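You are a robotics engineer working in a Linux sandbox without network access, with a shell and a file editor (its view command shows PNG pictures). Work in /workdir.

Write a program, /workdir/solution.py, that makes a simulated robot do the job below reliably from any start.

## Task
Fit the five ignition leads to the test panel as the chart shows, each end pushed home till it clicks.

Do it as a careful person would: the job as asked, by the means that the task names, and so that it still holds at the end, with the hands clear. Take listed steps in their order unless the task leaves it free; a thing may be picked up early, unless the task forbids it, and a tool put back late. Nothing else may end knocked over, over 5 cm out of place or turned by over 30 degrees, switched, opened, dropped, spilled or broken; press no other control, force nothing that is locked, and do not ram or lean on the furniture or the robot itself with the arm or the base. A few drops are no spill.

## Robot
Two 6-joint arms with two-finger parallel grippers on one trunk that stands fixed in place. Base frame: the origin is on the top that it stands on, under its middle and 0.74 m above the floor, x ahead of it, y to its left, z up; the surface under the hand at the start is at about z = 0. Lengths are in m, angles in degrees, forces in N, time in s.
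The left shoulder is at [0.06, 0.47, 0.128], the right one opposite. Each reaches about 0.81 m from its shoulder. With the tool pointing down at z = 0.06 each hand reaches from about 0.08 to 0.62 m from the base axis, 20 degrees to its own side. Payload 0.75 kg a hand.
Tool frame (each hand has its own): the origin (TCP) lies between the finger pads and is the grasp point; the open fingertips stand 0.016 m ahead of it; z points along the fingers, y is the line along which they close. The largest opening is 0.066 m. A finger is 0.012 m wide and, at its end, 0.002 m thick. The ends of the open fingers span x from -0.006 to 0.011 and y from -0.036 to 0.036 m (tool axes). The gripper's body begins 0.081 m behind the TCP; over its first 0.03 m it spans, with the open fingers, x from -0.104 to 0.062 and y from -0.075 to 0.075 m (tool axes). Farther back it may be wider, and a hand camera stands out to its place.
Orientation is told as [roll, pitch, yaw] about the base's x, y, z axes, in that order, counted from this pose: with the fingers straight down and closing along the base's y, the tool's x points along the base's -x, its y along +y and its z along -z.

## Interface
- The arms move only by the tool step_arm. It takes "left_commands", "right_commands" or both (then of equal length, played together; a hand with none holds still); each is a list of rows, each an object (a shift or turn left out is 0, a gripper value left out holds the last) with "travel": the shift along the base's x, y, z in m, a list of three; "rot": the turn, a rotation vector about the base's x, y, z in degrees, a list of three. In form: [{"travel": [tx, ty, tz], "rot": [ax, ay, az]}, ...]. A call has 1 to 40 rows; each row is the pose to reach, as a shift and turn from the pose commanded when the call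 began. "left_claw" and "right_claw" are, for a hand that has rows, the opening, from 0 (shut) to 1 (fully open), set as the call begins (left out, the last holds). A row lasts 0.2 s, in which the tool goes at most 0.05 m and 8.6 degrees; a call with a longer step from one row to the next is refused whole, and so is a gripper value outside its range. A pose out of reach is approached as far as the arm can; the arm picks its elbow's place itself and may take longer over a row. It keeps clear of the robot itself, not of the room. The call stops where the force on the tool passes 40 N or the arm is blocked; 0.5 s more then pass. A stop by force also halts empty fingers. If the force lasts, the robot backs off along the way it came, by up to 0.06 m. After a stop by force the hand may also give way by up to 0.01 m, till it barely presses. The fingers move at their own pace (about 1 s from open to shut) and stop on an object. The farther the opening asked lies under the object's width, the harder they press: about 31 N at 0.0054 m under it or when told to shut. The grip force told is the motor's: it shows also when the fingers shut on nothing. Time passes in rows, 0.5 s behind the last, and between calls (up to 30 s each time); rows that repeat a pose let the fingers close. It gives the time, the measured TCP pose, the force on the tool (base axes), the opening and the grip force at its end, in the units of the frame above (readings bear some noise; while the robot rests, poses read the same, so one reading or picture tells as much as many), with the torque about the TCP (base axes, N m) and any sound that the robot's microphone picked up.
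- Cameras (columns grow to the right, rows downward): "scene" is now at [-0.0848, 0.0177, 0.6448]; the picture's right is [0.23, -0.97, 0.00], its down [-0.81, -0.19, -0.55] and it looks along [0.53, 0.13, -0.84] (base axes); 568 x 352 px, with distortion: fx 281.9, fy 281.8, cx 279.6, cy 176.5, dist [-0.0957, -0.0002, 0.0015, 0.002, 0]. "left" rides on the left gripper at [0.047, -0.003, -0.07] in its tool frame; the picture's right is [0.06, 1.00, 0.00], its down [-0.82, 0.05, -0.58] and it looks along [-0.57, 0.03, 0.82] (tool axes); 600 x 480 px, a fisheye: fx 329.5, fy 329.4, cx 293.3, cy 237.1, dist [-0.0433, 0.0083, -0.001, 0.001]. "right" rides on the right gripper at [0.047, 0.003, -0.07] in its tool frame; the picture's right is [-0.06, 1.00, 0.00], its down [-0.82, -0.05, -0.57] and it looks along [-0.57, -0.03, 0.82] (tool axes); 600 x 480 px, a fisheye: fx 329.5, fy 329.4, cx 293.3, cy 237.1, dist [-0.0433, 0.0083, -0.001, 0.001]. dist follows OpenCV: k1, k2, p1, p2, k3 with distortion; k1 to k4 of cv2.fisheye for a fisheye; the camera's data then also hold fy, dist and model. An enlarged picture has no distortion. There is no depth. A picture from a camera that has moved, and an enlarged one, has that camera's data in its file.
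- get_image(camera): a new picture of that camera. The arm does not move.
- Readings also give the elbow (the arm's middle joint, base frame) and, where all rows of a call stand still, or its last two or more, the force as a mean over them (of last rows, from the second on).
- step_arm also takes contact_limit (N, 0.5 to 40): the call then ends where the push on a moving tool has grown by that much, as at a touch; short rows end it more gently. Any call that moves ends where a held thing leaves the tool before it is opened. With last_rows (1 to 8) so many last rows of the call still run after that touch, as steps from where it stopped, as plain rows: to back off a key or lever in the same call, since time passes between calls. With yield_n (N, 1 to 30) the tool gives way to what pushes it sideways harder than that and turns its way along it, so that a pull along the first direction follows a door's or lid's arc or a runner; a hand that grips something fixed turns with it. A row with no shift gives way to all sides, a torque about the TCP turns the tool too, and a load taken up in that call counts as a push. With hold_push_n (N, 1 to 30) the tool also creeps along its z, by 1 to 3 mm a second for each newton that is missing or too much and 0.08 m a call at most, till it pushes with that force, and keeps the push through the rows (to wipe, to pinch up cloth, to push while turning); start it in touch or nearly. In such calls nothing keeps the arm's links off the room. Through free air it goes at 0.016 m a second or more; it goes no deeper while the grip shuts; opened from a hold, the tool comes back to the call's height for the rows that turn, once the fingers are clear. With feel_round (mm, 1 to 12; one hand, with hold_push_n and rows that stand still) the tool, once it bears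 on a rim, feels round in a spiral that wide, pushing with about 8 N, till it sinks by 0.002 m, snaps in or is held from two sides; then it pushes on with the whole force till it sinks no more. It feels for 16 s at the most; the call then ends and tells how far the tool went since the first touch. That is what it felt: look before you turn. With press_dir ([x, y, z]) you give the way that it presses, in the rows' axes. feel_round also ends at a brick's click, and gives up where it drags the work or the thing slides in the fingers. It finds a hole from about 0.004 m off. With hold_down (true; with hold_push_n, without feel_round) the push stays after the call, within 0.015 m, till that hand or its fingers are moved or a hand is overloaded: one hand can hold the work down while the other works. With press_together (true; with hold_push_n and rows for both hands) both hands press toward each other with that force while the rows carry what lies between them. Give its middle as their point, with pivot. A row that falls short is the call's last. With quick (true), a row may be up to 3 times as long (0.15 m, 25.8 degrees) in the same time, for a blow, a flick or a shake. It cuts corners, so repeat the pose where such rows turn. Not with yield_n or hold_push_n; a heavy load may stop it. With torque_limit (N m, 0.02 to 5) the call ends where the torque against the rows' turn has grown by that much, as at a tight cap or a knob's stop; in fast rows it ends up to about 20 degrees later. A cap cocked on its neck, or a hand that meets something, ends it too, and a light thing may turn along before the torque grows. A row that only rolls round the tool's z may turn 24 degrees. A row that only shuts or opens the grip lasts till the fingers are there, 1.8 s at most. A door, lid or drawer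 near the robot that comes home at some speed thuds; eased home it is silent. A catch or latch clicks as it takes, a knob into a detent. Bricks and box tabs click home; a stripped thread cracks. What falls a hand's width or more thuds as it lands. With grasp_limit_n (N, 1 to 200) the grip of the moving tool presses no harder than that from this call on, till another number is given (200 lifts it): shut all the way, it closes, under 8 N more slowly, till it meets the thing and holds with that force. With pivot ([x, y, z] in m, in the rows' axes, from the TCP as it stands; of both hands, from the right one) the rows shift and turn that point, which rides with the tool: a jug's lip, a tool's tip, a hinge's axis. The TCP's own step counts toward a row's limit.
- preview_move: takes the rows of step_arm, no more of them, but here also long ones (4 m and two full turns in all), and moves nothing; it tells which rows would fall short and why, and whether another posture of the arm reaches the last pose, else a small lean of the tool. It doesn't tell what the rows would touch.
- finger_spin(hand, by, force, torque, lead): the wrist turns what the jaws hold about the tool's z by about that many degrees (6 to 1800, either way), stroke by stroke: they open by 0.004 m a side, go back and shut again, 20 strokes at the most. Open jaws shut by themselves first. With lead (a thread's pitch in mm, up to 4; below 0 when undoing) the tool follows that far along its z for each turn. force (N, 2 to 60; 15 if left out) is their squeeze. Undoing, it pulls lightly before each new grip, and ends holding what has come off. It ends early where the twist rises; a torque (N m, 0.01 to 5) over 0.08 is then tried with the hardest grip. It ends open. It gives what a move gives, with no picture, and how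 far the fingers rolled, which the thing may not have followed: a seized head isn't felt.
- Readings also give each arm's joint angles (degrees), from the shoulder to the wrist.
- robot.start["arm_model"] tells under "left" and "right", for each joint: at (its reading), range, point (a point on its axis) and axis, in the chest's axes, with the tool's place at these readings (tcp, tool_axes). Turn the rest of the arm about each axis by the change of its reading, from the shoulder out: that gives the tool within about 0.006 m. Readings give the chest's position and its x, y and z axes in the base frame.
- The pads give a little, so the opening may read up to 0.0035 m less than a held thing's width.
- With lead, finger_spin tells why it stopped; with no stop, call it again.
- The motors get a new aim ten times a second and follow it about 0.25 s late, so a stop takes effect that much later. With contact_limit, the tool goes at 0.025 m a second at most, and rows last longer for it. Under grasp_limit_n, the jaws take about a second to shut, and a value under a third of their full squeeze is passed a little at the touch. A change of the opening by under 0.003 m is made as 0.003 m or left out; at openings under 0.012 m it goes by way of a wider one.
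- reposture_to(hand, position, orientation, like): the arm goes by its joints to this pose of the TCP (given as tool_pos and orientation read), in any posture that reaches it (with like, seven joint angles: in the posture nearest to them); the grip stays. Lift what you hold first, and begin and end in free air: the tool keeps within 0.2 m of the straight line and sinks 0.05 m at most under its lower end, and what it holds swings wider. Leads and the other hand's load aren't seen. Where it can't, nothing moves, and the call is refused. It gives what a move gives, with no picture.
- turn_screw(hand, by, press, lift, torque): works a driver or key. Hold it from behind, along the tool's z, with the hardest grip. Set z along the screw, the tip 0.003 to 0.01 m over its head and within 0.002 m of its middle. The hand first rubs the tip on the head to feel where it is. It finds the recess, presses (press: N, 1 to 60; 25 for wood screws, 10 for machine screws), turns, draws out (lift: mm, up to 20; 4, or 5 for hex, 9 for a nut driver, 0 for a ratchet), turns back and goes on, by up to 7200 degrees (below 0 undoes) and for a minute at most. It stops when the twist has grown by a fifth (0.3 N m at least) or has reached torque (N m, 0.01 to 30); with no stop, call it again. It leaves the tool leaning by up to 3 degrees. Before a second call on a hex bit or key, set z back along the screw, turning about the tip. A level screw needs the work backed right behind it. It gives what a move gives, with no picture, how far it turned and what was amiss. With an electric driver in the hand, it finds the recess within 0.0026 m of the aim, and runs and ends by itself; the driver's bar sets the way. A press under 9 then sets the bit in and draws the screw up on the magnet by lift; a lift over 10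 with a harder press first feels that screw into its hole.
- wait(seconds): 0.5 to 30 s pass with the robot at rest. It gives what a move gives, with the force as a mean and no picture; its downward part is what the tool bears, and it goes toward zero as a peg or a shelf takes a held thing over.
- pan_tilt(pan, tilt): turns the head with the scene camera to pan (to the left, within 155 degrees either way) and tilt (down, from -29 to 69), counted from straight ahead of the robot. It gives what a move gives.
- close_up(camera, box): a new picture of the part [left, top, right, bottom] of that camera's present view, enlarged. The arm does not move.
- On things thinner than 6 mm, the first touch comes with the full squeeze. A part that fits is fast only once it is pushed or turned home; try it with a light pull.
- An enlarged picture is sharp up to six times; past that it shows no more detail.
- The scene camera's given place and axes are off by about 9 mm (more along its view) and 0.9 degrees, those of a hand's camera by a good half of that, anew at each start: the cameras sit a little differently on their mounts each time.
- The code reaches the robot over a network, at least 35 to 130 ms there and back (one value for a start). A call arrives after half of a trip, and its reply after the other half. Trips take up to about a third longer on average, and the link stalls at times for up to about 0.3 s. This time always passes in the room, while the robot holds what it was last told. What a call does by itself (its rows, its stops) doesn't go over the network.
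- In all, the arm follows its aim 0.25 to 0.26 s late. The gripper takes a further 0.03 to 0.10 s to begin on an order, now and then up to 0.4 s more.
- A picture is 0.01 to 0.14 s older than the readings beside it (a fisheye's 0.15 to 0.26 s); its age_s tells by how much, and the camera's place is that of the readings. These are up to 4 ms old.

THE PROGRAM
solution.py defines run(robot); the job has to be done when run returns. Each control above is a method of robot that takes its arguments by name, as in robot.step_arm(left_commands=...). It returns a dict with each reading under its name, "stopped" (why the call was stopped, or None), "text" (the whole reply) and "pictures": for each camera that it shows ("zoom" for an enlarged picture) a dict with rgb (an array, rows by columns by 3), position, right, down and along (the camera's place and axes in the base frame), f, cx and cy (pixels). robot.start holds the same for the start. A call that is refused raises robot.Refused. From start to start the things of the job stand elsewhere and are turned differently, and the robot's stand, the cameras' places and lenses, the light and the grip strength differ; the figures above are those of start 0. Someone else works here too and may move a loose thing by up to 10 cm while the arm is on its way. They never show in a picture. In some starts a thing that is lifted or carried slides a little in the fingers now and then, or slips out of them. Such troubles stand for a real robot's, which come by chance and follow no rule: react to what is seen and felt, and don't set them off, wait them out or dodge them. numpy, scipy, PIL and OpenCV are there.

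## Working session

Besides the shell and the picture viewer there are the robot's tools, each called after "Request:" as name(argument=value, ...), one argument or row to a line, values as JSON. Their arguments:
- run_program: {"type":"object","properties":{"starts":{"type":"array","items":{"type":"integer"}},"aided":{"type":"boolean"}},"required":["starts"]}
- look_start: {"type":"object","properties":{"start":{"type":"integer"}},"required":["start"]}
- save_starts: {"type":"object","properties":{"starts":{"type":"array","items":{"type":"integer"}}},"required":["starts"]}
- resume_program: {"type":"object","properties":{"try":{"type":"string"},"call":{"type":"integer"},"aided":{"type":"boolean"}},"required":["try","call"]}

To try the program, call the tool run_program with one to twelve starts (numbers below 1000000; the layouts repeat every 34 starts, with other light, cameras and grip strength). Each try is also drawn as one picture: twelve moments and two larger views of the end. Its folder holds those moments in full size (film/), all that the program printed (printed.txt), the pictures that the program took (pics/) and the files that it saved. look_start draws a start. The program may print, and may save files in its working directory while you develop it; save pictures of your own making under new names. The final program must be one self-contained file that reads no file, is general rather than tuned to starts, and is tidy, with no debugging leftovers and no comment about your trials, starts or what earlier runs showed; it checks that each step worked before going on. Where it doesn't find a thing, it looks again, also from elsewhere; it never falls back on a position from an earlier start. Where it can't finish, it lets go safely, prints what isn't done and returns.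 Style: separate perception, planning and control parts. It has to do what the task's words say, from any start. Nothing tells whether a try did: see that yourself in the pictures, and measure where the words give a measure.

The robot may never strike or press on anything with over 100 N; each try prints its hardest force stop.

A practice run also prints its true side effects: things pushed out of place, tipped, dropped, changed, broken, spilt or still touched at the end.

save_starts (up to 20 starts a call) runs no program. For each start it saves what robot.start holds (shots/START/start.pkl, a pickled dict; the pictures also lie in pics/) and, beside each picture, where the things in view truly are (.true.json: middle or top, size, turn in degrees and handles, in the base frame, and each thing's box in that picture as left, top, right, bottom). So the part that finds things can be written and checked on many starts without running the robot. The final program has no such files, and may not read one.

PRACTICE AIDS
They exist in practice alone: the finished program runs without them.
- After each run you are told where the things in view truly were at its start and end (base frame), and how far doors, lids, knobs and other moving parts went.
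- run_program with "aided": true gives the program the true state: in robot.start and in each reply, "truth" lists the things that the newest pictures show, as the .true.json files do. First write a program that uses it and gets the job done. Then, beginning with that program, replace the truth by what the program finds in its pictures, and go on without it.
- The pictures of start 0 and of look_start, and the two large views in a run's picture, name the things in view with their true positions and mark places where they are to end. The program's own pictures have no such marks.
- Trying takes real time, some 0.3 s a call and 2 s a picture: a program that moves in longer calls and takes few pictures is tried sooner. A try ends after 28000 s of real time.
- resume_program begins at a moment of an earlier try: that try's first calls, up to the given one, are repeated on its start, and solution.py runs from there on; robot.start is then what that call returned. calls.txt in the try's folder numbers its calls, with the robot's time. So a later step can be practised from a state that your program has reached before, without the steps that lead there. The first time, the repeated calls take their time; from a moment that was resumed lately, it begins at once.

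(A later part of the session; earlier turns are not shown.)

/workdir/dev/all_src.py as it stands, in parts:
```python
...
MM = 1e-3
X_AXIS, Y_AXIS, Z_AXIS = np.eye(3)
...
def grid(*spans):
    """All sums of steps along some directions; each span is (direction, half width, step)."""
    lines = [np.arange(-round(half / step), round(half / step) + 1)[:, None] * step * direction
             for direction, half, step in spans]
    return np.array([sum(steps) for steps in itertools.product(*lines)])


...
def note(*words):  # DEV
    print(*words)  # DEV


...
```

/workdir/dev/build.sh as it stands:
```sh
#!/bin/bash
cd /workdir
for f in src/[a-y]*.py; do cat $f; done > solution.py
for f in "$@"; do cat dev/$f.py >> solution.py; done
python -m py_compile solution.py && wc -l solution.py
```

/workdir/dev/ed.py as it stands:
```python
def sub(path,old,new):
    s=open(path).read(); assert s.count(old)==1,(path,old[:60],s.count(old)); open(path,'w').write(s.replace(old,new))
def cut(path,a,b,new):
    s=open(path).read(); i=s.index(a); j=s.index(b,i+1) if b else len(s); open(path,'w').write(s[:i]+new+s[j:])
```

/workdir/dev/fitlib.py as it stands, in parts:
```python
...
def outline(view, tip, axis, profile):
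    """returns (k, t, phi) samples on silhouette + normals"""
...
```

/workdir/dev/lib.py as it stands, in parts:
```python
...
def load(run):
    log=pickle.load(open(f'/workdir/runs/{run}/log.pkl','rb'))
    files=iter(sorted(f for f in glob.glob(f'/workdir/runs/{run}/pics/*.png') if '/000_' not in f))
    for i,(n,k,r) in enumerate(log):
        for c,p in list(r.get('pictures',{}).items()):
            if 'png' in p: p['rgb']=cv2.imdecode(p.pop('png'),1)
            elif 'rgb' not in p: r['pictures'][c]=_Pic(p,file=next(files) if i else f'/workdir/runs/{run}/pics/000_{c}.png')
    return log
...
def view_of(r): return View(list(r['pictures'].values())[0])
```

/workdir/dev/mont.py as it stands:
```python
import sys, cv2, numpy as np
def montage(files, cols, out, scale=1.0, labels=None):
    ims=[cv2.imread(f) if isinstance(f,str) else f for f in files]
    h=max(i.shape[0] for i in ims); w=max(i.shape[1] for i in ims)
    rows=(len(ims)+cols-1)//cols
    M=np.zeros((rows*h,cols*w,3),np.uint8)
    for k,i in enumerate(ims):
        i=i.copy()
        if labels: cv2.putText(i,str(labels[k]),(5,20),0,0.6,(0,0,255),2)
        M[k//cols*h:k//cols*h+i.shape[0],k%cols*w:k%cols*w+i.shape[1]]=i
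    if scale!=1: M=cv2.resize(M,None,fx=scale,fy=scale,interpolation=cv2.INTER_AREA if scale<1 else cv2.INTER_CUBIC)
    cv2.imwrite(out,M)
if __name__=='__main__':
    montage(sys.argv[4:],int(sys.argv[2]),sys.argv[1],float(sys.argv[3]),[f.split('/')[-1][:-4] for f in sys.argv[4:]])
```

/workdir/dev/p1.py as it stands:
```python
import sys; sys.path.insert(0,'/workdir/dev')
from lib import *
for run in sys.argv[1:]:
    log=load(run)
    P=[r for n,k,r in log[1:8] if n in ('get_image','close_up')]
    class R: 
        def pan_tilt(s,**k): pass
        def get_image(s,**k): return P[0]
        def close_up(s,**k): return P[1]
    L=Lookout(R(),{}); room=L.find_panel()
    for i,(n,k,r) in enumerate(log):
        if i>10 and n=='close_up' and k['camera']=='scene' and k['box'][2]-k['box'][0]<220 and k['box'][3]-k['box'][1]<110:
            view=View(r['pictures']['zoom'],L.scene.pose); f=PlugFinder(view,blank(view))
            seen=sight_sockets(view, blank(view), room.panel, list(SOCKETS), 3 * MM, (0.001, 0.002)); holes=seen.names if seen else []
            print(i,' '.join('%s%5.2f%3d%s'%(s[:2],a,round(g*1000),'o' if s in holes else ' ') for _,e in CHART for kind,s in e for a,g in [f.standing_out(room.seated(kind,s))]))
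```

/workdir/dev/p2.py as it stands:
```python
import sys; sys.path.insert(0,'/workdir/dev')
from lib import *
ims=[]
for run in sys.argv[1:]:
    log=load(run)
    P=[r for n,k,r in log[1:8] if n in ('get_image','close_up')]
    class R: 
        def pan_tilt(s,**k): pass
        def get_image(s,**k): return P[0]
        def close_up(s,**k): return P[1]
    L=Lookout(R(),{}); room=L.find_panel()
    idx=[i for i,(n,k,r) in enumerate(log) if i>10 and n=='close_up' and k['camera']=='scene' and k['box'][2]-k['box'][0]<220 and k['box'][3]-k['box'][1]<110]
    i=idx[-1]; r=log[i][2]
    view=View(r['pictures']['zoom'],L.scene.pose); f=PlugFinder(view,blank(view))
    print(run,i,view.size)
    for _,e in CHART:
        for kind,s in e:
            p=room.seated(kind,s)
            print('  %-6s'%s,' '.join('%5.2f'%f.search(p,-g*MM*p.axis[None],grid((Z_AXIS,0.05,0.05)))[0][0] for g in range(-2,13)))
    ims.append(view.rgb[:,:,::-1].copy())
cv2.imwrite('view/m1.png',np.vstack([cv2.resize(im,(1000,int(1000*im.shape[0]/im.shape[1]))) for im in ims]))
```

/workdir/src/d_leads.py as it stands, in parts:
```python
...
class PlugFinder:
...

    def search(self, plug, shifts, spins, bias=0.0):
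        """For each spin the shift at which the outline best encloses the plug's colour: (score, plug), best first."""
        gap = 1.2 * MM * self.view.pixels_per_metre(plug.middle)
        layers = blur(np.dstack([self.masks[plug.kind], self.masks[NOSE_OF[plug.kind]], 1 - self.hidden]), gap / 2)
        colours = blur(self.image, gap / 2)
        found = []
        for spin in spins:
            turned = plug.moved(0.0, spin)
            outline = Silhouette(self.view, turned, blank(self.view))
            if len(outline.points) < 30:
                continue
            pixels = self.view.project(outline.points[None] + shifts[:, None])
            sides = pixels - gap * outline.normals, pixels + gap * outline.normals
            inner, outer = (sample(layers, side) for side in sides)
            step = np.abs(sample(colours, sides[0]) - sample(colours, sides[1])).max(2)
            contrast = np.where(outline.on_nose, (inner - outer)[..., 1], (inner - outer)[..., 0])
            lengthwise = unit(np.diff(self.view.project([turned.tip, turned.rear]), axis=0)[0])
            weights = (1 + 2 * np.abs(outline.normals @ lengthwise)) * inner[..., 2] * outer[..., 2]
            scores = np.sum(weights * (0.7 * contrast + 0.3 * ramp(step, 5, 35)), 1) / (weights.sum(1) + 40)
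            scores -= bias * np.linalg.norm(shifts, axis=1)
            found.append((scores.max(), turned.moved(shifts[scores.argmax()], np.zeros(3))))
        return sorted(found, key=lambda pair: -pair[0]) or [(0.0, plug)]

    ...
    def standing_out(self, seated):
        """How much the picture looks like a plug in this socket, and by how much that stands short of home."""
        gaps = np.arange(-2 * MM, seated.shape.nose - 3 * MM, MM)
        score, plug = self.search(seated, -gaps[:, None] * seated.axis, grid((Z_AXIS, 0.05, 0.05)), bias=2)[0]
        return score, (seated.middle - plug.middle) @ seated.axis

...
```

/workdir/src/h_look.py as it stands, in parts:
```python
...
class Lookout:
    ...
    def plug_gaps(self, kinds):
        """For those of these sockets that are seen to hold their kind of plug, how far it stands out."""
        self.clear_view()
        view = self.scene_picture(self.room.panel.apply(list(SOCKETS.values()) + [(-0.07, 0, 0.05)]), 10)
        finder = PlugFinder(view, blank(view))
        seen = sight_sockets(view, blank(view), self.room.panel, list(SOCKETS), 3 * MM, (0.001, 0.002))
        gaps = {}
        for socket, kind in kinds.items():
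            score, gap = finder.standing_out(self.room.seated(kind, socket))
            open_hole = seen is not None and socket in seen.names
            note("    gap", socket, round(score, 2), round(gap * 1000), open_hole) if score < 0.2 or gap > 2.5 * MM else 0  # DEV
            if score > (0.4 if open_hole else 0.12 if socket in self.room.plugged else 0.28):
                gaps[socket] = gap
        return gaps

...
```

View /workdir/view/m1.png

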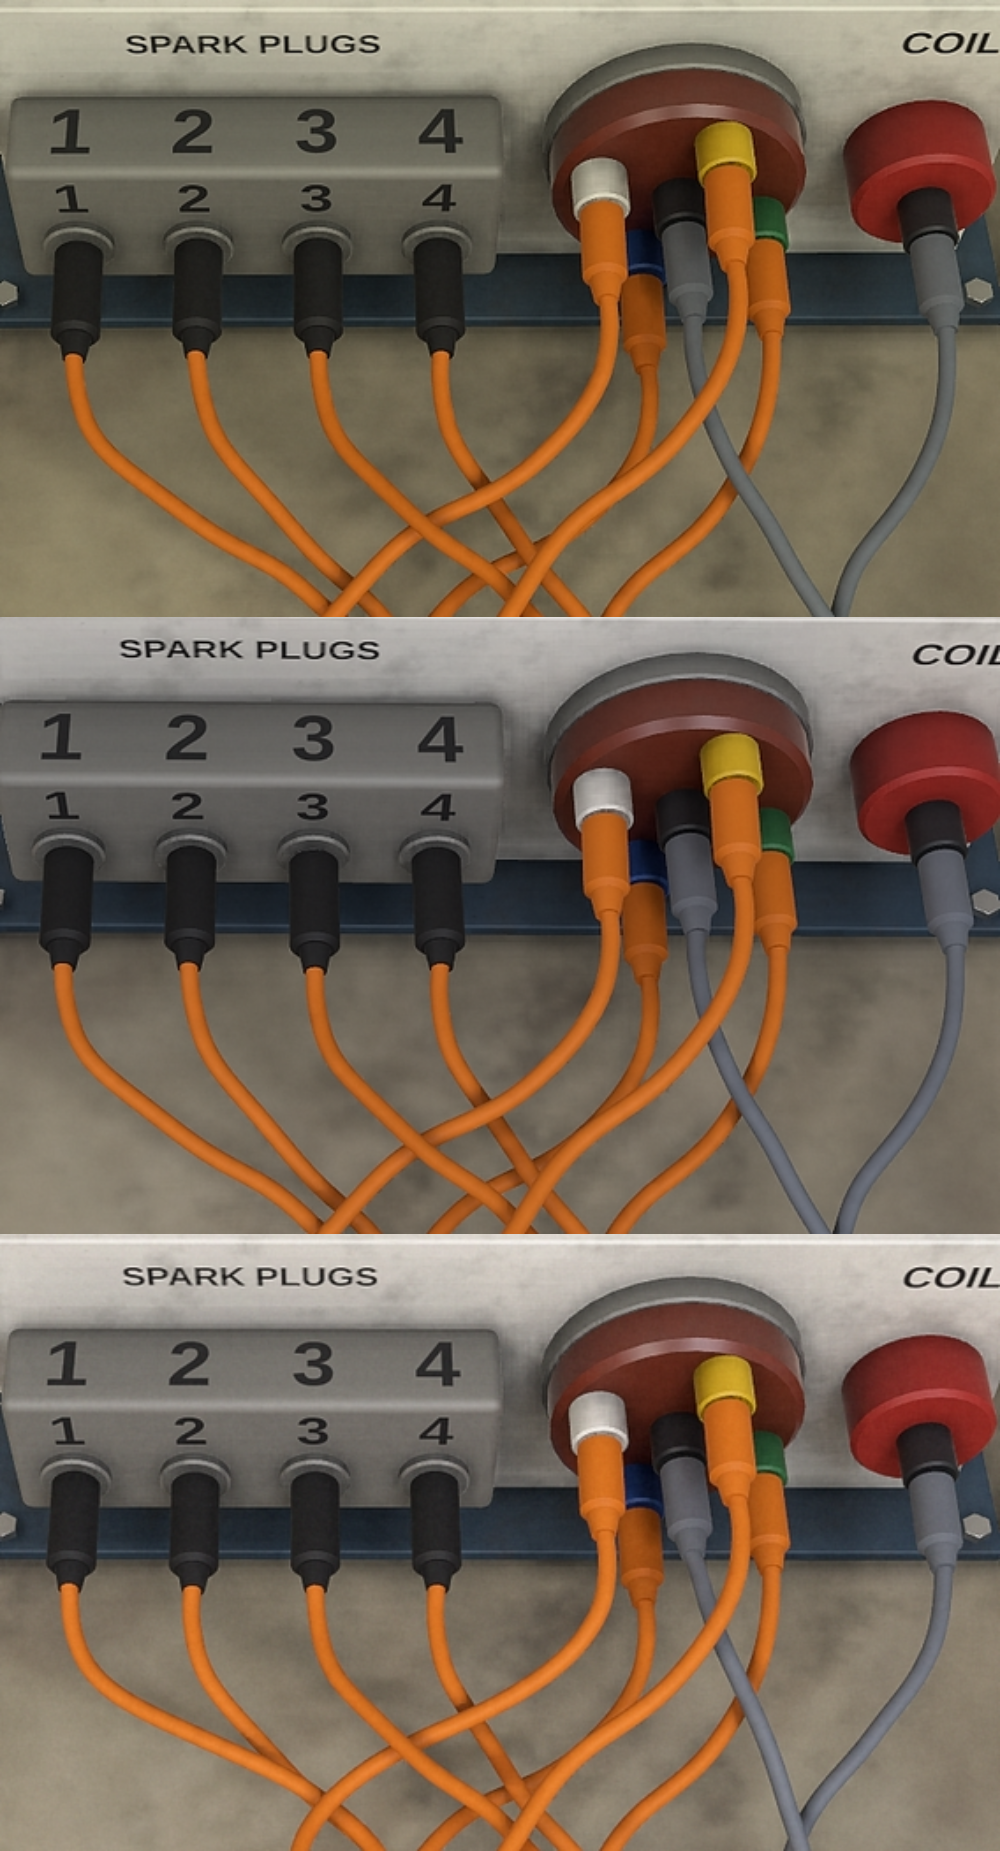

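```bash
cd /workdir && python - <<'EOF'
import sys; sys.path.insert(0,'dev')
from ed import *
p='src/d_leads.py'
sub(p,"def search(self, plug, shifts, spins, bias=0.0):","def search(self, plug, shifts, spins, bias=0.0, nose_weight=1.0):")
sub(p,"""* inner[..., 2] * outer[..., 2]
""","""* inner[..., 2] * outer[..., 2]
            weights[:, outline.on_nose] *= nose_weight
""")
sub(p,"grid((Z_AXIS, 0.05, 0.05)), bias=2)[0]","grid((Z_AXIS, 0.05, 0.05)), 6, 0)[0]")
sub('dev/p2.py',"grid((Z_AXIS,0.05,0.05)))[0][0]","grid((Z_AXIS,0.05,0.05)),0,0)[0][0]")
EOF
python dev/p2.py 023_start3 023_start28 023_start25; python dev/p1.py 023_start3 023_start25 023_start13 022_start7
```

```text
panel [ 351.39 -114.31    0.  ] 0.6156666745192677 10
023_start3 312 [568 351]
  2       0.57  0.62  0.62  0.57  0.47  0.39  0.35  0.32  0.29  0.28  0.26  0.25  0.25  0.24  0.22
  blue    0.40  0.47  0.53  0.57  0.57  0.52  0.45  0.40  0.36  0.34  0.32  0.31  0.30  0.29  0.27
  green   0.42  0.49  0.54  0.55  0.53  0.49  0.44  0.40  0.37  0.34  0.32  0.30  0.28  0.27  0.25
  4       0.61  0.66  0.66  0.61  0.52  0.44  0.39  0.36  0.33  0.31  0.29  0.28  0.28  0.27  0.26
  coil    0.43  0.55  0.61  0.59  0.51  0.44  0.39  0.37  0.36  0.35  0.33  0.30  0.28  0.26  0.25
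  middle  0.46  0.59  0.71  0.73  0.68  0.58  0.50  0.45  0.43  0.43  0.42  0.40  0.39  0.39  0.38
  1       0.48  0.55  0.60  0.58  0.52  0.45  0.39  0.35  0.32  0.30  0.28  0.27  0.25  0.24  0.23
  white   0.49  0.55  0.58  0.57  0.51  0.46  0.43  0.41  0.39  0.37  0.36  0.35  0.34  0.32  0.31
  3       0.61  0.65  0.65  0.60  0.51  0.42  0.37  0.33  0.31  0.29  0.27  0.26  0.25  0.24  0.23
  yellow  0.43  0.45  0.43  0.42  0.39  0.37  0.35  0.33  0.32  0.32  0.31  0.31  0.30  0.29  0.28
panel [ 318.75 -118.6     0.  ] -0.04595737181285645 10
023_start28 334 [568 351]
  2       0.51  0.59  0.62  0.59  0.52  0.44  0.37  0.33  0.31  0.29  0.28  0.26  0.25  0.24  0.23
  blue    0.41  0.48  0.55  0.57  0.55  0.49  0.43  0.39  0.36  0.34  0.33  0.32  0.31  0.29  0.28
  green   0.40  0.46  0.49  0.49  0.47  0.44  0.41  0.38  0.35  0.33  0.31  0.29  0.27  0.26  0.26
  4       0.64  0.69  0.69  0.64  0.55  0.47  0.42  0.38  0.35  0.33  0.32  0.30  0.29  0.28  0.27
  coil    0.35  0.42  0.52  0.54  0.49  0.41  0.34  0.32  0.31  0.30  0.28  0.27  0.25  0.23  0.22
  middle  0.43  0.53  0.66  0.71  0.70  0.62  0.52  0.47  0.43  0.41  0.39  0.37  0.35  0.35  0.34
  1       0.59  0.63  0.62  0.56  0.48  0.41  0.36  0.33  0.31  0.29  0.28  0.27  0.26  0.25  0.24
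  white   0.46  0.52  0.56  0.56  0.51  0.45  0.40  0.38  0.36  0.35  0.34  0.34  0.34  0.33  0.32
  3       0.59  0.66  0.67  0.63  0.55  0.46  0.41  0.37  0.33  0.31  0.29  0.28  0.26  0.25  0.24
  yellow  0.48  0.50  0.49  0.47  0.43  0.38  0.34  0.34  0.34  0.34  0.33  0.33  0.31  0.30  0.29
panel [430.56  30.21   0.  ] 0.03254365592706495 10
023_start25 105 [568 351]
  2       0.52  0.55  0.55  0.52  0.46  0.41  0.37  0.34  0.32  0.30  0.28  0.26  0.25  0.24  0.22
  blue    0.62  0.70  0.74  0.73  0.69  0.63  0.57  0.52  0.48  0.45  0.42  0.40  0.38  0.37  0.37
  green   0.61  0.68  0.71  0.70  0.65  0.58  0.54  0.50  0.47  0.45  0.43  0.42  0.41  0.41  0.39
  4       0.02  0.02  0.05  0.08  0.10  0.09  0.07  0.05  0.03  0.01  0.01  0.01  0.01  0.01  0.01
  coil    0.03  0.07  0.12  0.15  0.13  0.09  0.08  0.07  0.05  0.05  0.07  0.08  0.07  0.06  0.07
  middle  0.05  0.08  0.14  0.16  0.14  0.12  0.09  0.07  0.05  0.06  0.08  0.07  0.07  0.07  0.07
  1       0.05  0.06  0.08  0.10  0.11  0.11  0.09  0.06  0.04  0.03  0.03  0.03  0.02  0.03  0.03
  white   0.07  0.06  0.07  0.07  0.08  0.07  0.06  0.05  0.04  0.03  0.05  0.07  0.08  0.08  0.07
  3       0.02  0.02  0.05  0.08  0.09  0.09  0.07  0.05  0.02  0.01  0.01  0.01  0.01  0.01  0.01
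  yellow  0.10  0.12  0.13  0.13  0.14  0.15  0.16  0.17  0.16  0.13  0.13  0.15  0.17  0.19  0.19
panel [ 351.39 -114.31    0.  ] 0.6156666745192677 10
46 2 0.06  2o bl 0.06  1o gr 0.07  1o 4 0.06  1o co 0.07  2o mi 0.16  1o 1 0.07  1o wh 0.10  8  3 0.06  1o ye 0.16  1o
72 2 0.62 -1  bl 0.06  1o gr 0.07  1o 4 0.07  2o co 0.08  1o mi 0.16  1o 1 0.07  1o wh 0.10  8  3 0.06  1o ye 0.16  1o
98 2 0.62  0  bl 0.74  1  gr 0.07  1o 4 0.07  1o co 0.08  1o mi 0.16  1o 1 0.06  1o wh 0.10  9  3 0.06  2o ye 0.16  1o
120 2 0.64  0  bl 0.74  1  gr 0.75  0  4 0.07  2o co 0.07  1o mi 0.15  1o 1 0.07  2o wh 0.10  9  3 0.06  2o ye 0.16  1o
145 2 0.64  0  bl 0.74  1  gr 0.73  0  4 0.67  0  co 0.08  1o mi 0.15  1o 1 0.06  2o wh 0.10  9o 3 0.06  2o ye 0.16  1o
160 2 0.64  0  bl 0.74  1  gr 0.73  0  4 0.67  0  co 0.08  1o mi 0.15  1o 1 0.06  1o wh 0.10  9  3 0.06  2o ye 0.16  1o
184 2 0.64  0  bl 0.74  1  gr 0.73  0  4 0.67  0  co 0.64  0  mi 0.14  1o 1 0.07  1o wh 0.10  9o 3 0.06  2o ye 0.16  1o
206 2 0.64  0  bl 0.74  1  gr 0.73  0  4 0.67  0  co 0.61  0  mi 0.72  1  1 0.06  2o wh 0.09  9o 3 0.06  2o ye 0.19  1o
230 2 0.63  0  bl 0.74  1  gr 0.73  0  4 0.67  0  co 0.61  0  mi 0.73  1  1 0.66  0  wh 0.08  9o 3 0.06  2o ye 0.19  1o
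255 2 0.63  0  bl 0.60  1  gr 0.73  0  4 0.67  0  co 0.60  0  mi 0.72  1  1 0.62  0  wh 0.60  0  3 0.06  1o ye 0.19  1o
285 2 0.62  0  bl 0.57  1  gr 0.73  0  4 0.66  0  co 0.61  0  mi 0.73  1  1 0.60  0  wh 0.59  0  3 0.64 -1  ye 0.19  1o
312 2 0.62  0  bl 0.57  1  gr 0.54  1  4 0.66  0  co 0.61  0  mi 0.72  1  1 0.60  0  wh 0.58  0  3 0.65 -1  ye 0.44 -1 
panel [430.56  30.21   0.  ] 0.03254365592706495 10
55 2 0.49  0  bl 0.07  1o gr 0.07  2o 4 0.09  2o co 0.14  1o mi 0.14  1o 1 0.10  2o wh 0.07  0o 3 0.09  2o ye 0.15  5o
80 2 0.54  0  bl 0.74  0  gr 0.07  2o 4 0.08  2o co 0.15  1o mi 0.15  1o 1 0.10  2o wh 0.07  0o 3 0.08  2o ye 0.15  5o
105 2 0.55  0  bl 0.74  0  gr 0.71  0  4 0.08  2o co 0.15  1o mi 0.15  1o 1 0.10  2o wh 0.07  0o 3 0.08  2o ye 0.14  5o
panel [ 326.06 -139.31    0.  ] -0.404667903736559 10
60 2 0.62 -1  bl 0.06  1o gr 0.07  1o 4 0.05  1o co 0.11  1o mi 0.15  1o 1 0.07  1o wh 0.09  7o 3 0.06  1o ye 0.15  0o
88 2 0.62  0  bl 0.67  0  gr 0.07  1o 4 0.06  1o co 0.11  1o mi 0.16  1o 1 0.06  1o wh 0.09  8o 3 0.06  1o ye 0.15  0o
110 2 0.63  0  bl 0.67  0  gr 0.76  1  4 0.06  2o co 0.11  1o mi 0.14  1o 1 0.06  1o wh 0.09  0o 3 0.06  1o ye 0.15  0o
136 2 0.63  0  bl 0.67  0  gr 0.73  1  4 0.69  0  co 0.12  1o mi 0.16  1o 1 0.06  1o wh 0.09  1o 3 0.06  1o ye 0.15  0o
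151 2 0.63  0  bl 0.67  0  gr 0.73  1  4 0.69  0  co 0.11  1o mi 0.15  1o 1 0.06  1o wh 0.09  1o 3 0.06  1o ye 0.15  0o
173 2 0.63  0  bl 0.67  0  gr 0.73  1  4 0.69  0  co 0.59  1  mi 0.15  1o 1 0.06  1o wh 0.09  0o 3 0.06  1o ye 0.15  0o
196 2 0.63  0  bl 0.65  0  gr 0.73  1  4 0.69  0  co 0.65  1  mi 0.70  1  1 0.07  1o wh 0.08  7o 3 0.06  1o ye 0.16  0o
222 2 0.63  0  bl 0.66  0  gr 0.73  1  4 0.70  0  co 0.65  1  mi 0.70  1  1 0.66  0  wh 0.08  1o 3 0.06  2o ye 0.17  0o
247 2 0.63  0  bl 0.51  0  gr 0.73  1  4 0.70  0  co 0.65  1  mi 0.71  1  1 0.66  0  wh 0.59  0  3 0.06  1o ye 0.17  0o
275 2 0.62  0  bl 0.52  0  gr 0.73  1  4 0.69  0  co 0.65  1  mi 0.71  1  1 0.65  0  wh 0.58  0  3 0.61  0  ye 0.17  0o
307 2 0.62  0  bl 0.52  0  gr 0.54  2  4 0.69  0  co 0.64  1  mi 0.68  1  1 0.63  0  wh 0.58  0  3 0.61  0  ye 0.44 -1 
panel [ 328.54 -135.34    0.  ] -0.15905538613450126 10
54 2 0.58 -1  bl 0.07  0o gr 0.08  1o 4 0.07  2o co 0.09  2o mi 0.13  1o 1 0.06  1o wh 0.10  8o 3 0.06  1o ye 0.16  0o
81 2 0.60  0  bl 0.74  0  gr 0.08  1o 4 0.07  1o co 0.10  1o mi 0.14  1o 1 0.06  1o wh 0.10  8o 3 0.07  1o ye 0.16  0o
104 2 0.61  0  bl 0.74  0  gr 0.76  0  4 0.07  1o co 0.10  1o mi 0.14  1o 1 0.06  1o wh 0.10  8o 3 0.06  1o ye 0.16  0o
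130 2 0.62  0  bl 0.74  0  gr 0.74  0  4 0.66  0  co 0.10  1o mi 0.15  1o 1 0.06  1o wh 0.10  8o 3 0.06  1o ye 0.15  0o
153 2 0.63  0  bl 0.74  0  gr 0.74  0  4 0.67  0  co 0.65  0  mi 0.15  1o 1 0.06  1o wh 0.10  8o 3 0.07  1o ye 0.15  0o
262 2 0.61  0  bl 0.69  0  gr 0.75  2  4 0.64  0  co 0.65  0  mi 0.14  1o 1 0.07  1o wh 0.10  8o 3 0.06  1o ye 0.15  0o
287 2 0.61  0  bl 0.68  0  gr 0.72  2  4 0.65  0  co 0.64  0  mi 0.72  1  1 0.07  1o wh 0.09  0o 3 0.06  1o ye 0.18  1o
312 2 0.61  0  bl 0.69  0  gr 0.72  2  4 0.65  0  co 0.64  0  mi 0.71  1  1 0.66  0  wh 0.09  0o 3 0.06  1o ye 0.18  1o
337 2 0.62  0  bl 0.52  1  gr 0.72  2  4 0.65  0  co 0.65  0  mi 0.72  1  1 0.64  0  wh 0.60  0  3 0.07  1o ye 0.18  1o
368 2 0.60  0  bl 0.52  0  gr 0.72  2  4 0.65  0  co 0.64  0  mi 0.72  1  1 0.63  0  wh 0.59  0  3 0.63  0  ye 0.18  1o
394 2 0.60  0  bl 0.51  0  gr 0.50  3  4 0.65  0  co 0.63  0  mi 0.72  1  1 0.60  0  wh 0.58  0  3 0.66  0  ye 0.44  0 
```

```bash
cd /workdir && python - <<'EOF'
import sys; sys.path.insert(0,'dev')
from ed import *
p='src/h_look.py'
sub(p,"""            note("    gap", socket, round(score, 2), round(gap * 1000), open_hole) if score < 0.2 or gap > 2.5 * MM else 0  # DEV
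            if score > (0.4 if open_hole else 0.12 if socket in self.room.plugged else 0.28):""",
"""            if score < 0.4 or gap > 2.5 * MM: note("    gap", socket, round(score, 2), round(gap * 1000), open_hole)  # DEV
            if score > (0.45 if open_hole else 0.25 if socket in self.room.plugged else 0.33):""")
EOF
dev/build.sh logproxy
```

```text
2094 solution.py
```

Request:
run_program(
  starts=[25,10,12,21],
  aided=true,
)

```text
start 25: the program ran to its end; ended at 783 s after 444 calls; force stops 0; side effects: none; picture: runs/026_start25/film.png
truly, at the start (base frame, m): orange plug lead middle [0.459, 0.369, 0.01]; orange tower plug middle [0.581, 0.346, 0.008], turned -126.0 degrees; spark plug boot middle [0.557, 0.312, 0.009], turned -126.0 degrees; orange plug lead middle [0.372, 0.348, 0.003]; orange tower plug middle [0.453, 0.439, 0.008], turned -51.0 degrees; spark plug boot middle [0.48, 0.406, 0.009], turned -52.0 degrees; orange plug lead middle [0.303, 0.492, 0.003]; orange tower plug middle [0.421, 0.528, 0.008], turned -83.0 degrees; spark plug boot middle [0.426, 0.486, 0.009], turned -83.0 degrees; orange plug lead middle [0.353, -0.288, 0.003]; orange tower plug middle [0.472, -0.257, 0.008], turned -85.0 degrees; spark plug boot middle [0.475, -0.299, 0.009], turned -85.0 degrees; grey coil lead middle [0.296, -0.017, 0.003]; grey tower plug middle [0.417, -0.012, 0.008], turned -98.0 degrees; grey tower plug middle [0.411, -0.054, 0.008], turned -98.0 degrees; short shaft middle [0.37, -0.617, 0.046], turned -90.0 degrees
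truly, at the end (base frame, m): orange plug lead middle [0.316, -0.023, 0.043]; orange tower plug middle [0.423, 0.014, 0.107], turned -90.0 degrees; spark plug boot middle [0.333, 0.097, 0.009], turned -23.0 degrees; orange plug lead middle [0.323, 0.116, 0.04]; orange tower plug middle [0.423, 0.036, 0.049], turned -91.0 degrees; spark plug boot middle [0.428, 0.193, 0.062], turned -89.0 degrees; orange plug lead middle [0.327, 0.144, 0.062]; orange tower plug middle [0.424, 0.054, 0.088], turned -91.0 degrees; spark plug boot middle [0.427, 0.235, 0.062], turned -89.0 degrees; orange plug lead middle [0.316, 0.057, 0.048]; orange tower plug middle [0.424, -0.004, 0.067], turned -91.0 degrees; spark plug boot middle [0.426, 0.109, 0.062], turned -90.0 degrees; grey coil lead middle [0.313, -0.016, 0.059]; grey tower plug middle [0.424, -0.063, 0.07], turned -90.0 degrees; grey tower plug middle [0.424, 0.025, 0.078], turned -89.0 degrees; ball bearing middle [0.245, -0.585, 0.007], turned -90.0 degrees
Setback at socket 3: the plug is no longer where it was seen
Setback at socket 3: the plug for socket 3 is not to be seen
Setback at socket 3: the plug for socket 3 is not to be seen
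Setback at socket 3: the plug for socket 3 is not to be seen
Setback at socket 3: the plug for socket 3 is not to be seen
Setback at socket 3: the plug for socket 3 is not to be seen
Setback at socket 3: the plug for socket 3 is not to be seen
Setback at socket 3: the plug for socket 3 is not to be seen
Setback at socket 3: the plug for socket 3 is not to be seen
Not done: no plug is home in 3.
real 1107 s, in calls 992 s, cpu 79 s

start 10: the program ran to its end; ended at 1152 s after 589 calls; force stops 0; side effects: none; picture: runs/026_start10/film.png
truly, at the start (base frame, m): orange plug lead middle [0.254, 0.138, 0.003]; orange tower plug middle [0.377, 0.144, 0.008], turned -97.0 degrees; spark plug boot middle [0.372, 0.102, 0.009], turned -97.0 degrees; orange plug lead middle [0.424, 0.308, 0.003]; orange tower plug middle [0.548, 0.308, 0.008], turned -107.0 degrees; spark plug boot middle [0.536, 0.268, 0.009], turned -107.0 degrees; orange plug lead middle [0.347, 0.425, 0.003]; orange tower plug middle [0.46, 0.375, 0.008], turned -124.0 degrees; spark plug boot middle [0.436, 0.34, 0.009], turned -124.0 degrees; orange plug lead middle [0.449, -0.262, 0.012]; orange tower plug middle [0.538, -0.345, 0.007], turned -142.0 degrees; spark plug boot middle [0.55, -0.308, 0.009], turned -124.0 degrees; grey coil lead middle [0.28, -0.197, 0.003]; grey tower plug middle [0.394, -0.237, 0.008], turned -118.0 degrees; grey tower plug middle [0.373, -0.275, 0.008], turned -120.0 degrees
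truly, at the end (base frame, m): orange plug lead middle [0.322, -0.035, 0.044]; orange tower plug middle [0.424, -0.114, 0.049], turned -92.0 degrees; spark plug boot middle [0.427, 0.043, 0.062], turned -89.0 degrees; orange plug lead middle [0.329, -0.008, 0.06]; orange tower plug middle [0.424, -0.095, 0.088], turned -93.0 degrees; spark plug boot middle [0.428, 0.085, 0.062], turned -89.0 degrees; orange plug lead middle [0.319, -0.066, 0.08]; orange tower plug middle [0.424, -0.135, 0.106], turned -97.0 degrees; spark plug boot middle [0.427, 0.001, 0.062], turned -89.0 degrees; orange plug lead middle [0.317, -0.053, 0.054]; orange tower plug middle [0.425, -0.037, 0.012], turned -65.0 degrees; spark plug boot middle [0.428, -0.041, 0.062], turned -90.0 degrees; grey coil lead middle [0.313, -0.164, 0.055]; grey tower plug middle [0.423, -0.213, 0.07], turned -90.0 degrees; grey tower plug middle [0.424, -0.125, 0.078], turned -89.0 degrees; ball bearing middle [0.245, -0.735, 0.007], turned -90.0 degrees
Setback at socket green: the plug is no longer where it was seen
Setback at socket green: the plug is no longer where it was seen
Setback at socket green: the plug is no longer where it was seen
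Setback at socket green: the plug is no longer where it was seen
Setback at socket green: the plug for socket green is not to be seen
Setback at socket green: the plug for socket green is not to be seen
Setback at socket green: the plug for socket green is not to be seen
Setback at socket green: the plug for socket green is not to be seen
Setback at socket green: the plug for socket green is not to be seen
Not done: no plug is home in green.
real 1543 s, in calls 1318 s, cpu 163 s

start 12: the program ran to its end; ended at 734 s after 355 calls; force stops 0; side effects: none; picture: runs/026_start12/film.png
truly, at the start (base frame, m): orange plug lead middle [0.344, 0.196, 0.003]; orange tower plug middle [0.467, 0.223, 0.008], turned -96.0 degrees; spark plug boot middle [0.462, 0.181, 0.009], turned -96.0 degrees; orange plug lead middle [0.136, 0.277, 0.005]; orange tower plug middle [0.26, 0.287, 0.008], turned -95.0 degrees; spark plug boot middle [0.252, 0.232, 0.009], turned -101.0 degrees; orange plug lead middle [0.235, 0.229, 0.003]; orange tower plug middle [0.35, 0.271, 0.008], turned -81.0 degrees; spark plug boot middle [0.358, 0.229, 0.009], turned -80.0 degrees; orange plug lead middle [0.281, -0.4, 0.009]; orange tower plug middle [0.38, -0.474, 0.008], turned 61.0 degrees; spark plug boot middle [0.392, -0.447, 0.008], turned 56.0 degrees; grey coil lead middle [0.294, -0.338, 0.003]; grey tower plug middle [0.407, -0.299, 0.008], turned -80.0 degrees; grey tower plug middle [0.412, -0.321, 0.008], turned -73.0 degrees
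truly, at the end (base frame, m): orange plug lead middle [0.223, -0.034, 0.04]; orange tower plug middle [0.324, -0.114, 0.049], turned -92.0 degrees; spark plug boot middle [0.328, 0.043, 0.062], turned -89.0 degrees; orange plug lead middle [0.19, -0.102, 0.078]; orange tower plug middle [0.324, -0.136, 0.107], turned -90.0 degrees; spark plug boot middle [0.18, 0.032, 0.019], turned -4.0 degrees; orange plug lead middle [0.23, -0.007, 0.055]; orange tower plug middle [0.324, -0.096, 0.088], turned -91.0 degrees; spark plug boot middle [0.328, 0.085, 0.062], turned -89.0 degrees; orange plug lead middle [0.209, -0.099, 0.049]; orange tower plug middle [0.324, -0.154, 0.067], turned 91.0 degrees; spark plug boot middle [0.327, -0.041, 0.062], turned 91.0 degrees; grey coil lead middle [0.213, -0.165, 0.057]; grey tower plug middle [0.323, -0.213, 0.07], turned -91.0 degrees; grey tower plug middle [0.324, -0.125, 0.078], turned -90.0 degrees; short shaft middle [0.27, -0.767, 0.046], turned -90.0 degrees
Setback at socket 3: the plug is no longer where it was seen
Setback at socket 3: the plug is no longer where it was seen
Setback at socket 3: the plug is no longer where it was seen
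Setback at socket 3: the plug is no longer where it was seen
Setback at socket 3: the plug is no longer where it was seen
Setback at socket 3: the plug is no longer where it was seen
Setback at socket 3: the plug is no longer where it was seen
Setback at socket 3: the plug is no longer where it was seen
Setback at socket 3: the plug is no longer where it was seen
Not done: no plug is home in 3.
real 1031 s, in calls 917 s, cpu 76 s

start 21: the program ran to its end; ended at 632 s after 324 calls; force stops 0; side effects: none; picture: runs/026_start21/film.png
truly, at the start (base frame, m): orange plug lead middle [0.227, 0.157, 0.003]; orange tower plug middle [0.336, 0.212, 0.008], turned -73.0 degrees; spark plug boot middle [0.349, 0.172, 0.009], turned -73.0 degrees; orange plug lead middle [0.353, 0.36, 0.003]; orange tower plug middle [0.472, 0.336, 0.008], turned -114.0 degrees; spark plug boot middle [0.455, 0.289, 0.009], turned -114.0 degrees; orange plug lead middle [0.439, 0.431, 0.003]; orange tower plug middle [0.56, 0.414, 0.008], turned -107.0 degrees; spark plug boot middle [0.549, 0.377, 0.009], turned -108.0 degrees; orange plug lead middle [0.321, -0.272, 0.003]; orange tower plug middle [0.443, -0.276, 0.008], turned -101.0 degrees; spark plug boot middle [0.435, -0.317, 0.009], turned -101.0 degrees; grey coil lead middle [0.28, -0.101, 0.003]; grey tower plug middle [0.395, -0.063, 0.008], turned -81.0 degrees; grey tower plug middle [0.401, -0.104, 0.008], turned -81.0 degrees
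truly, at the end (base frame, m): orange plug lead middle [0.324, 0.066, 0.035]; orange tower plug middle [0.424, -0.014, 0.049], turned -91.0 degrees; spark plug boot middle [0.427, 0.143, 0.062], turned -89.0 degrees; orange plug lead middle [0.33, 0.092, 0.055]; orange tower plug middle [0.424, 0.005, 0.088], turned -92.0 degrees; spark plug boot middle [0.428, 0.185, 0.062], turned -89.0 degrees; orange plug lead middle [0.32, 0.033, 0.076]; orange tower plug middle [0.424, -0.035, 0.107], turned -91.0 degrees; spark plug boot middle [0.428, 0.101, 0.062], turned -89.0 degrees; orange plug lead middle [0.321, 0.007, 0.044]; orange tower plug middle [0.424, -0.054, 0.067], turned -90.0 degrees; spark plug boot middle [0.428, 0.059, 0.062], turned -90.0 degrees; grey coil lead middle [0.312, -0.068, 0.056]; grey tower plug middle [0.423, -0.113, 0.069], turned -92.0 degrees; grey tower plug middle [0.423, -0.025, 0.078], turned -90.0 degrees; ball bearing middle [0.245, -0.635, 0.007], turned -90.0 degrees
Setback at socket coil: the plug is not seen between the fingers
Setback at socket coil: the plug has slipped out of the fingers
All five leads are fitted.
real 945 s, in calls 861 s, cpu 57 s
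```

```bash
cd /workdir; for s in 25 10 12 21; do echo == $s; grep -E "^\[[0-9]+\] (left|right|survey|SETBACK)" runs/026_start$s/notes.txt | grep -v mount | cut -c1-110 | head -48; done
```

```text
== 25
[31] survey 0 11 plugs [2, 2, 3, 5, 28] []
[31] left boot 2 [ 85.4 405.7   8.5] 32  0.9
[59] survey 0 9 plugs [2, 2, 17, 5, 4] [26.8]
[59] left orange blue [-60.3 320.5   7.5] 49  1.1
[94] survey 0 8 plugs [2, 2, 4, 5] []
[94] right orange green [  67.  -280.6    7.5] 4  0.0
[121] survey 0 6 plugs [2, 4, 3] [27.2]
[121] right boot 4 [ -68.3 -189.     8.5] -51  0.5
[156] survey 0 6 plugs [2, 3, 5] []
[156] right grey coil [  6.6 -81.1   7.5] -7 SHIFT 6.1
[170] survey 0 6 plugs [2, 3, 4] []
[170] right grey coil [-41.4 -77.4   7.5] 5  0.0
[196] survey 0 5 plugs [2, 4, 17] [26.8]
[196] right grey middle [ -66.8 -227.7    7.5] -51  0.0
[221] survey 0 4 plugs [2, 3] []
[221] left boot 1 [ 29.4 467.2   8.5] 9  1.5
[246] survey 0 3 plugs [4, 3] [26.5]
[246] left orange white [-84.5 386.6   7.5] 57  0.0
[270] survey 0 2 plugs [3] []
[270] left boot 3 [153.7 303.3   8.5] 19 SHIFT 7.2
[274] SETBACK the plug is no longer where it was seen
[278] survey 0 2 plugs [3] []
[278] left orange yellow [164.3 308.4   7.5] -12  10.3
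[302] survey 0 0 plugs [] []
[306] survey 1 1 plugs [] []
[311] survey 2 0 plugs [] []
[316] survey 3 0 plugs [] []
[316] SETBACK the plug for socket 3 is not to be seen
[320] survey 0 0 plugs [] []
[324] survey 1 0 plugs [] []
[329] survey 2 0 plugs [] []
[334] survey 3 0 plugs [] []
[334] SETBACK the plug for socket 3 is not to be seen
[338] survey 0 0 plugs [] []
[342] survey 1 0 plugs [] []
[347] survey 2 0 plugs [] []
[352] survey 3 0 plugs [] []
[352] SETBACK the plug for socket 3 is not to be seen
[356] survey 0 0 plugs [] []
[360] survey 1 0 plugs [] []
[365] survey 2 0 plugs [] []
[370] survey 3 0 plugs [] []
[370] SETBACK the plug for socket 3 is not to be seen
[374] survey 0 0 plugs [] []
[378] survey 1 0 plugs [] []
[383] survey 2 0 plugs [] []
[388] survey 3 0 plugs [] []
[388] SETBACK the plug for socket 3 is not to be seen
== 10
[31] survey 0 10 plugs [3, 2, 2, 5] []
[31] left boot 2 [-24.1 224.9   8.5] -7  0.0
[56] survey 0 9 plugs [2, 4, 2, 5] [24.2]
[56] left orange blue [-28.4 284.7   7.5] 32  0.4
[85] survey 0 8 plugs [2, 2, 5] []
[85] right boot 4 [ 152.1 -202.3    8.5] -33  3.9
[112] survey 0 7 plugs [2, 2, 5] []
[116] survey 1 8 plugs [2, 2, 2, 20] [8.5]
[121] survey 2 9 plugs [2, 2, 2] []
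[126] survey 3 7 plugs [2, 2, 2] []
[126] right orange green [-133.2   93.7    7.5] -1  2.1
[130] SETBACK the plug is no longer where it was seen
[135] survey 0 7 plugs [2, 2, 2] []
[139] survey 1 8 plugs [2, 2, 2, 19] [9.3]
[144] survey 2 9 plugs [2, 2, 2] []
[149] survey 3 7 plugs [2, 2, 2] []
[149] right orange green [-133.    93.2    7.5] -1  5.6
[153] SETBACK the plug is no longer where it was seen
[158] survey 0 7 plugs [2, 2, 2] []
[162] survey 1 8 plugs [2, 2, 2, 19] [8.5]
[167] survey 2 8 plugs [2, 2, 2] []
[172] survey 3 7 plugs [2, 2, 2] []
[172] right orange green [-187.4   95.1    7.5] 177  2.3
[177] SETBACK the plug is no longer where it was seen
[182] survey 0 7 plugs [2, 2, 2] []
[186] survey 1 8 plugs [2, 2, 2, 19] [9.4]
[191] survey 2 9 plugs [2, 2, 2] []
[196] survey 3 7 plugs [2, 2, 2] []
[196] right orange green [-186.5   93.9    7.5] 179  6.6
[201] SETBACK the plug is no longer where it was seen
[206] survey 0 7 plugs [2, 2, 2] []
[210] survey 1 7 plugs [2, 2, 2] []
[215] survey 2 9 plugs [2, 2, 2] []
[220] survey 3 7 plugs [2, 2, 2] []
[220] SETBACK the plug for socket green is not to be seen
[224] survey 0 7 plugs [2, 2, 2] []
[228] survey 1 7 plugs [2, 2, 2] []
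[233] survey 2 9 plugs [2, 2, 2] []
[238] survey 3 7 plugs [2, 2, 2] []
[238] SETBACK the plug for socket green is not to be seen
[242] survey 0 7 plugs [2, 2, 2] []
[246] survey 1 7 plugs [2, 2, 2] []
[251] survey 2 9 plugs [2, 2, 2] []
[256] survey 3 7 plugs [2, 2, 2] []
[256] SETBACK the plug for socket green is not to be seen
[260] survey 0 6 plugs [28, 2, 2] []
[264] survey 1 7 plugs [2, 2, 2] []
[269] survey 2 9 plugs [2, 2, 2] []
== 12
[31] survey 0 11 plugs [2, 3, 3, 3, 19] []
[31] left boot 2 [167.4 304.9   8.5] -4  0.9
[56] survey 0 9 plugs [3, 9, 2, 3, 19] [22.2]
[56] left orange blue [-72.8 303.1   7.5] 47  0.1
[81] survey 0 8 plugs [3, 2, 3, 19] []
[81] right boot 4 [  92.1 -342.6    8.5] -34  0.2
[110] survey 0 7 plugs [3, 8, 2, 15] [22.7]
[110] right orange green [-82.5 -83.7   7.5] -48  0.1
[133] survey 0 6 plugs [3, 2, 14] []
[133] right grey coil [  98.  -184.3    7.5] -26 SHIFT 9.2
[148] survey 0 5 plugs [3, 2] []
[148] right grey coil [ -72.1 -218.5    7.5] -24  1.1
[172] survey 0 5 plugs [3, 2, 10] [21.3]
[172] right grey middle [ -69.1 -228.9    7.5] -48  0.0
[196] survey 0 4 plugs [3, 2] []
[196] left boot 1 [ 62.  361.9   8.5] 11  0.0
[221] survey 0 3 plugs [3, 4] [26.8]
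[221] left orange white [ -7.3 344.3   7.5] 18  0.1
[247] survey 0 1 plugs [] []
[247] left orange yellow [-83.1 359.3   7.5] 39  0.4
[273] survey 0 1 plugs [5] [25.7]
[273] left boot 3 [-147.9  199.8    8.5] 95  1.3
[277] SETBACK the plug is no longer where it was seen
[282] survey 0 1 plugs [5] [25.8]
[282] right boot 3 [-147.9  199.8    8.5] 95  5.0
[287] SETBACK the plug is no longer where it was seen
[292] survey 0 1 plugs [5] [25.6]
[292] left boot 3 [-147.9  199.8    8.5] 95  7.2
[296] SETBACK the plug is no longer where it was seen
[301] survey 0 1 plugs [5] [25.5]
[301] right boot 3 [-147.8  199.8    8.5] 94  11.0
[306] SETBACK the plug is no longer where it was seen
[311] survey 0 1 plugs [5] [25.9]
[311] left boot 3 [-148.1  199.8    8.5] 95  13.2
[315] SETBACK the plug is no longer where it was seen
[320] survey 0 1 plugs [5] [25.5]
[320] left boot 3 [-147.9  199.8    8.5] 95 SHIFT 15.5
[324] SETBACK the plug is no longer where it was seen
[329] survey 0 1 plugs [6] [25.3]
[329] right boot 3 [-147.9  199.9    8.5] 95  19.0
[334] SETBACK the plug is no longer where it was seen
[339] survey 0 1 plugs [5] [25.8]
[339] left boot 3 [-148.   199.7    8.5] 95  21.2
[343] SETBACK the plug is no longer where it was seen
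[348] survey 0 1 plugs [5] [25.6]
[348] left boot 3 [-148.1  199.8    8.5] 95 SHIFT 23.5
[352] SETBACK the plug is no longer where it was seen
== 21
[31] survey 0 11 plugs [4, 2, 2, 2, 7] []
[31] left orange 2 [-70.  245.    7.5] 18 SHIFT 5.0
[46] survey 0 11 plugs [4, 2, 2, 2, 7] []
[46] left boot 2 [-46.7 203.9   8.5] -1  0.0
[72] survey 0 10 plugs [8, 2, 2, 2, 7] [20.]
[72] left orange blue [-75.7 316.6   7.5] 53  0.0
[96] survey 0 9 plugs [2, 2, 2, 7] []
[96] right orange green [  37.9 -256.     7.5] -11  0.0
[119] survey 0 7 plugs [14, 2, 2] [16.6]
[119] right boot 4 [ -53.3 -215.8    8.5] -49  0.1
[146] survey 0 7 plugs [2, 2, 7] []
[146] right grey coil [ -3.2 -76.3   7.5] 9 SHIFT 5.4
[159] SETBACK the plug is not seen between the fingers
[163] survey 0 7 plugs [2, 2, 6] []
[163] right grey coil [-36.  -41.2   7.5] 14  0.2
[188] SETBACK the plug has slipped out of the fingers
[190] right PRESS coil 26 0 0.0 0.005
[205] survey 0 6 plugs [2, 2, 5] [25.5]
[205] right grey middle [ -50.3 -225.6    7.5] -43  0.0
[228] survey 0 5 plugs [2, 2] []
[228] left boot 1 [ 56.6 303.9   8.5] -21  0.2
[254] survey 0 4 plugs [7, 2] [21.4]
[254] left orange white [-33.5 326.    7.5] 35  0.0
[277] survey 0 3 plugs [2] []
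[277] left boot 3 [152.6 395.6   8.5] -15  1.0
[302] survey 0 1 plugs [5] [25.8]
[302] left orange yellow [-104.   312.7    7.5] 66  0.1
```

```bash
cd /workdir && cat dev/last.py dev/sv.py dev/lay.py
```

```text
import sys; sys.path.insert(0,'/workdir/dev')
from lib import *
run=sys.argv[1]; log=load(run)
idx=[int(a) for a in sys.argv[2].split(',')] if len(sys.argv)>2 else None
P=[(i,r) for i,(n,k,r) in enumerate(log) if r.get('pictures')]
P=[p for p in P if p[0] in idx] if idx and idx[0]>=0 else P[(idx[0] if idx else -6):]
montage([view_of(r).rgb[:,:,::-1].copy() for i,r in P],int(sys.argv[3]) if len(sys.argv)>3 else 3,'view/m1.png',float(sys.argv[4]) if len(sys.argv)>4 else 0.8,[i for i,r in P])
import sys; sys.path.insert(0,'/workdir/dev')
from lib import *
import lib
lib.note=lambda *a:None
run=sys.argv[1]; calls=[int(a) for a in sys.argv[2].split(',')]
R=Replay(run,max(calls)+1); job=Job(R); ims=[]; lab=[]
_bp=Lookout.bench_pictures
def bp(self,arm,look):
    P=_bp(self,arm,look)
    if R.i in calls:
        B=BenchMap(P); plugs=B.plugs()
        for v,h in (P[:1] if look else P):
            im=v.rgb[:,:,::-1].copy(); im[h>0]//=2
            for p in plugs: dots(im,v.project(np.linspace(p.tip,p.rear,8)),{'boot':(0,0,255),'orange':(0,255,0),'grey':(255,255,0)}[p.kind],1.2)
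            ims.append(im); lab.append(R.i)
        pickle.dump([(dict(v.picture,rgb=v.rgb),v.pose.p,v.pose.R,h) for v,h in P],open(f'/workdir/dev/bp_{run}_{R.i}.pkl','wb'))
    return P
Lookout.bench_pictures=bp
try: job.prepare(); job.work()
except (Done,Setback) as e: print(e)
montage(ims,3,'view/m1.png',0.8,lab)
import sys; sys.path.insert(0,'/workdir/dev')
from lib import *
for s in range(34):
    st=pickle.load(open(f'/workdir/shots/{s}/start.pkl','rb'))
    T=json.load(open(glob.glob(f'/workdir/shots/{s}/pics/*scene.true.json')[0]))
    T=T if isinstance(T,list) else T.get('things',T)
    v=View(st['pictures']['scene']); p=guess_panel(v).p
    rows=[]
    for t in T:
        if 'plug' in t['name'] and 'lead' not in t['name']:
            m=np.array(t['centre'])-p; rows.append((round(m[1]*1000),round(m[0]*1000),t['name'][0]))
    rows.sort(reverse=True)
    print(s,(p[:2]*1000).round(),' '.join(f'{k}({x},{y})' for y,x,k in rows))
```

```bash
cd /workdir && cat > dev/pics.py <<'EOF'
import sys; sys.path.insert(0,'/workdir/dev')
from lib import *
# pics.py cols scale run:a-b run:a,b ...
ims=[];lab=[]
for spec in sys.argv[3:]:
    run,sel=spec.split(':'); log=load(run); idx=[]
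    for part in sel.split(','):
        a,*b=part.split('-'); idx+=range(int(a),int(b[0] if b else a)+1)
    for i in idx:
        if i<len(log) and log[i][2].get('pictures'): ims.append(view_of(log[i][2]).rgb[:,:,::-1].copy()); lab.append(i)
montage(ims,int(sys.argv[1]),'view/m1.png',float(sys.argv[2]),lab)
EOF
python dev/pics.py 3 0.9 026_start25:269-278,301-311; sed -n '/^\[270\] survey/,/^\[302\]/p' runs/026_start25/notes.txt | grep -v gap | cut -c1-140
```

```text
[270] survey 0 2 plugs [3] []
[270] left boot 3 [153.7 303.3   8.5] 19 SHIFT 7.2
[272]     rating 0.31 0.34
[274] SETBACK the plug is no longer where it was seen
[278] survey 0 2 plugs [3] []
[278] left orange yellow [164.3 308.4   7.5] -12  10.3
[280]     rating 0.84 0.95
[280]   lying [-5.6  1.1  0.3] -3 [562.5 345.1   7.8]
[280]   grip 26 -10 0.031 0.025 [11.6 -3.   0. ] 0.57
[282]   down [0.5 0.4 1.9] [ 0.6 -0.8  2.4]
[285]     rating 0.69 0.98
[285]   held 0.0131 [ 0.8 -0.1  1.2] [-0.1  0.5 -0.3]
[289]     rating 0.49 1.0
[289]   held 0.0131 [ 0.1  0.1 -0.1] [-0.1 -0.1 -0.1]
[289]   sighted ['yellow'] [-0.  -0.3 -0.3]
[289]   fit yellow 0 0.0 0 0
[291]    set [-3.6 -0.6 -0.8] [ 0.2 -0. ] [-5.3  7.4 -1.9] 
[292]    wiggle 4 [4.8 0.3 0.2] [-0. -0.] [-3.8 -0.9  0.5] 
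[293]    push 10 [ 9.8  0.3 -0.3] [-0.1 -0.5] [-14.3   7.5  -3.3] 
[294]    push 10 [12.   0.3 -0. ] [-0.1 -0.4] [-17.6  10.3  -2.3] 
[295]    push 10 [14.   0.5 -0.3] [-0.1 -0.3] [-17.7  10.4  -2.2] snap
[298]    off [ 1.  -2.7 -2.9]
[302] survey 0 0 plugs [] []
```

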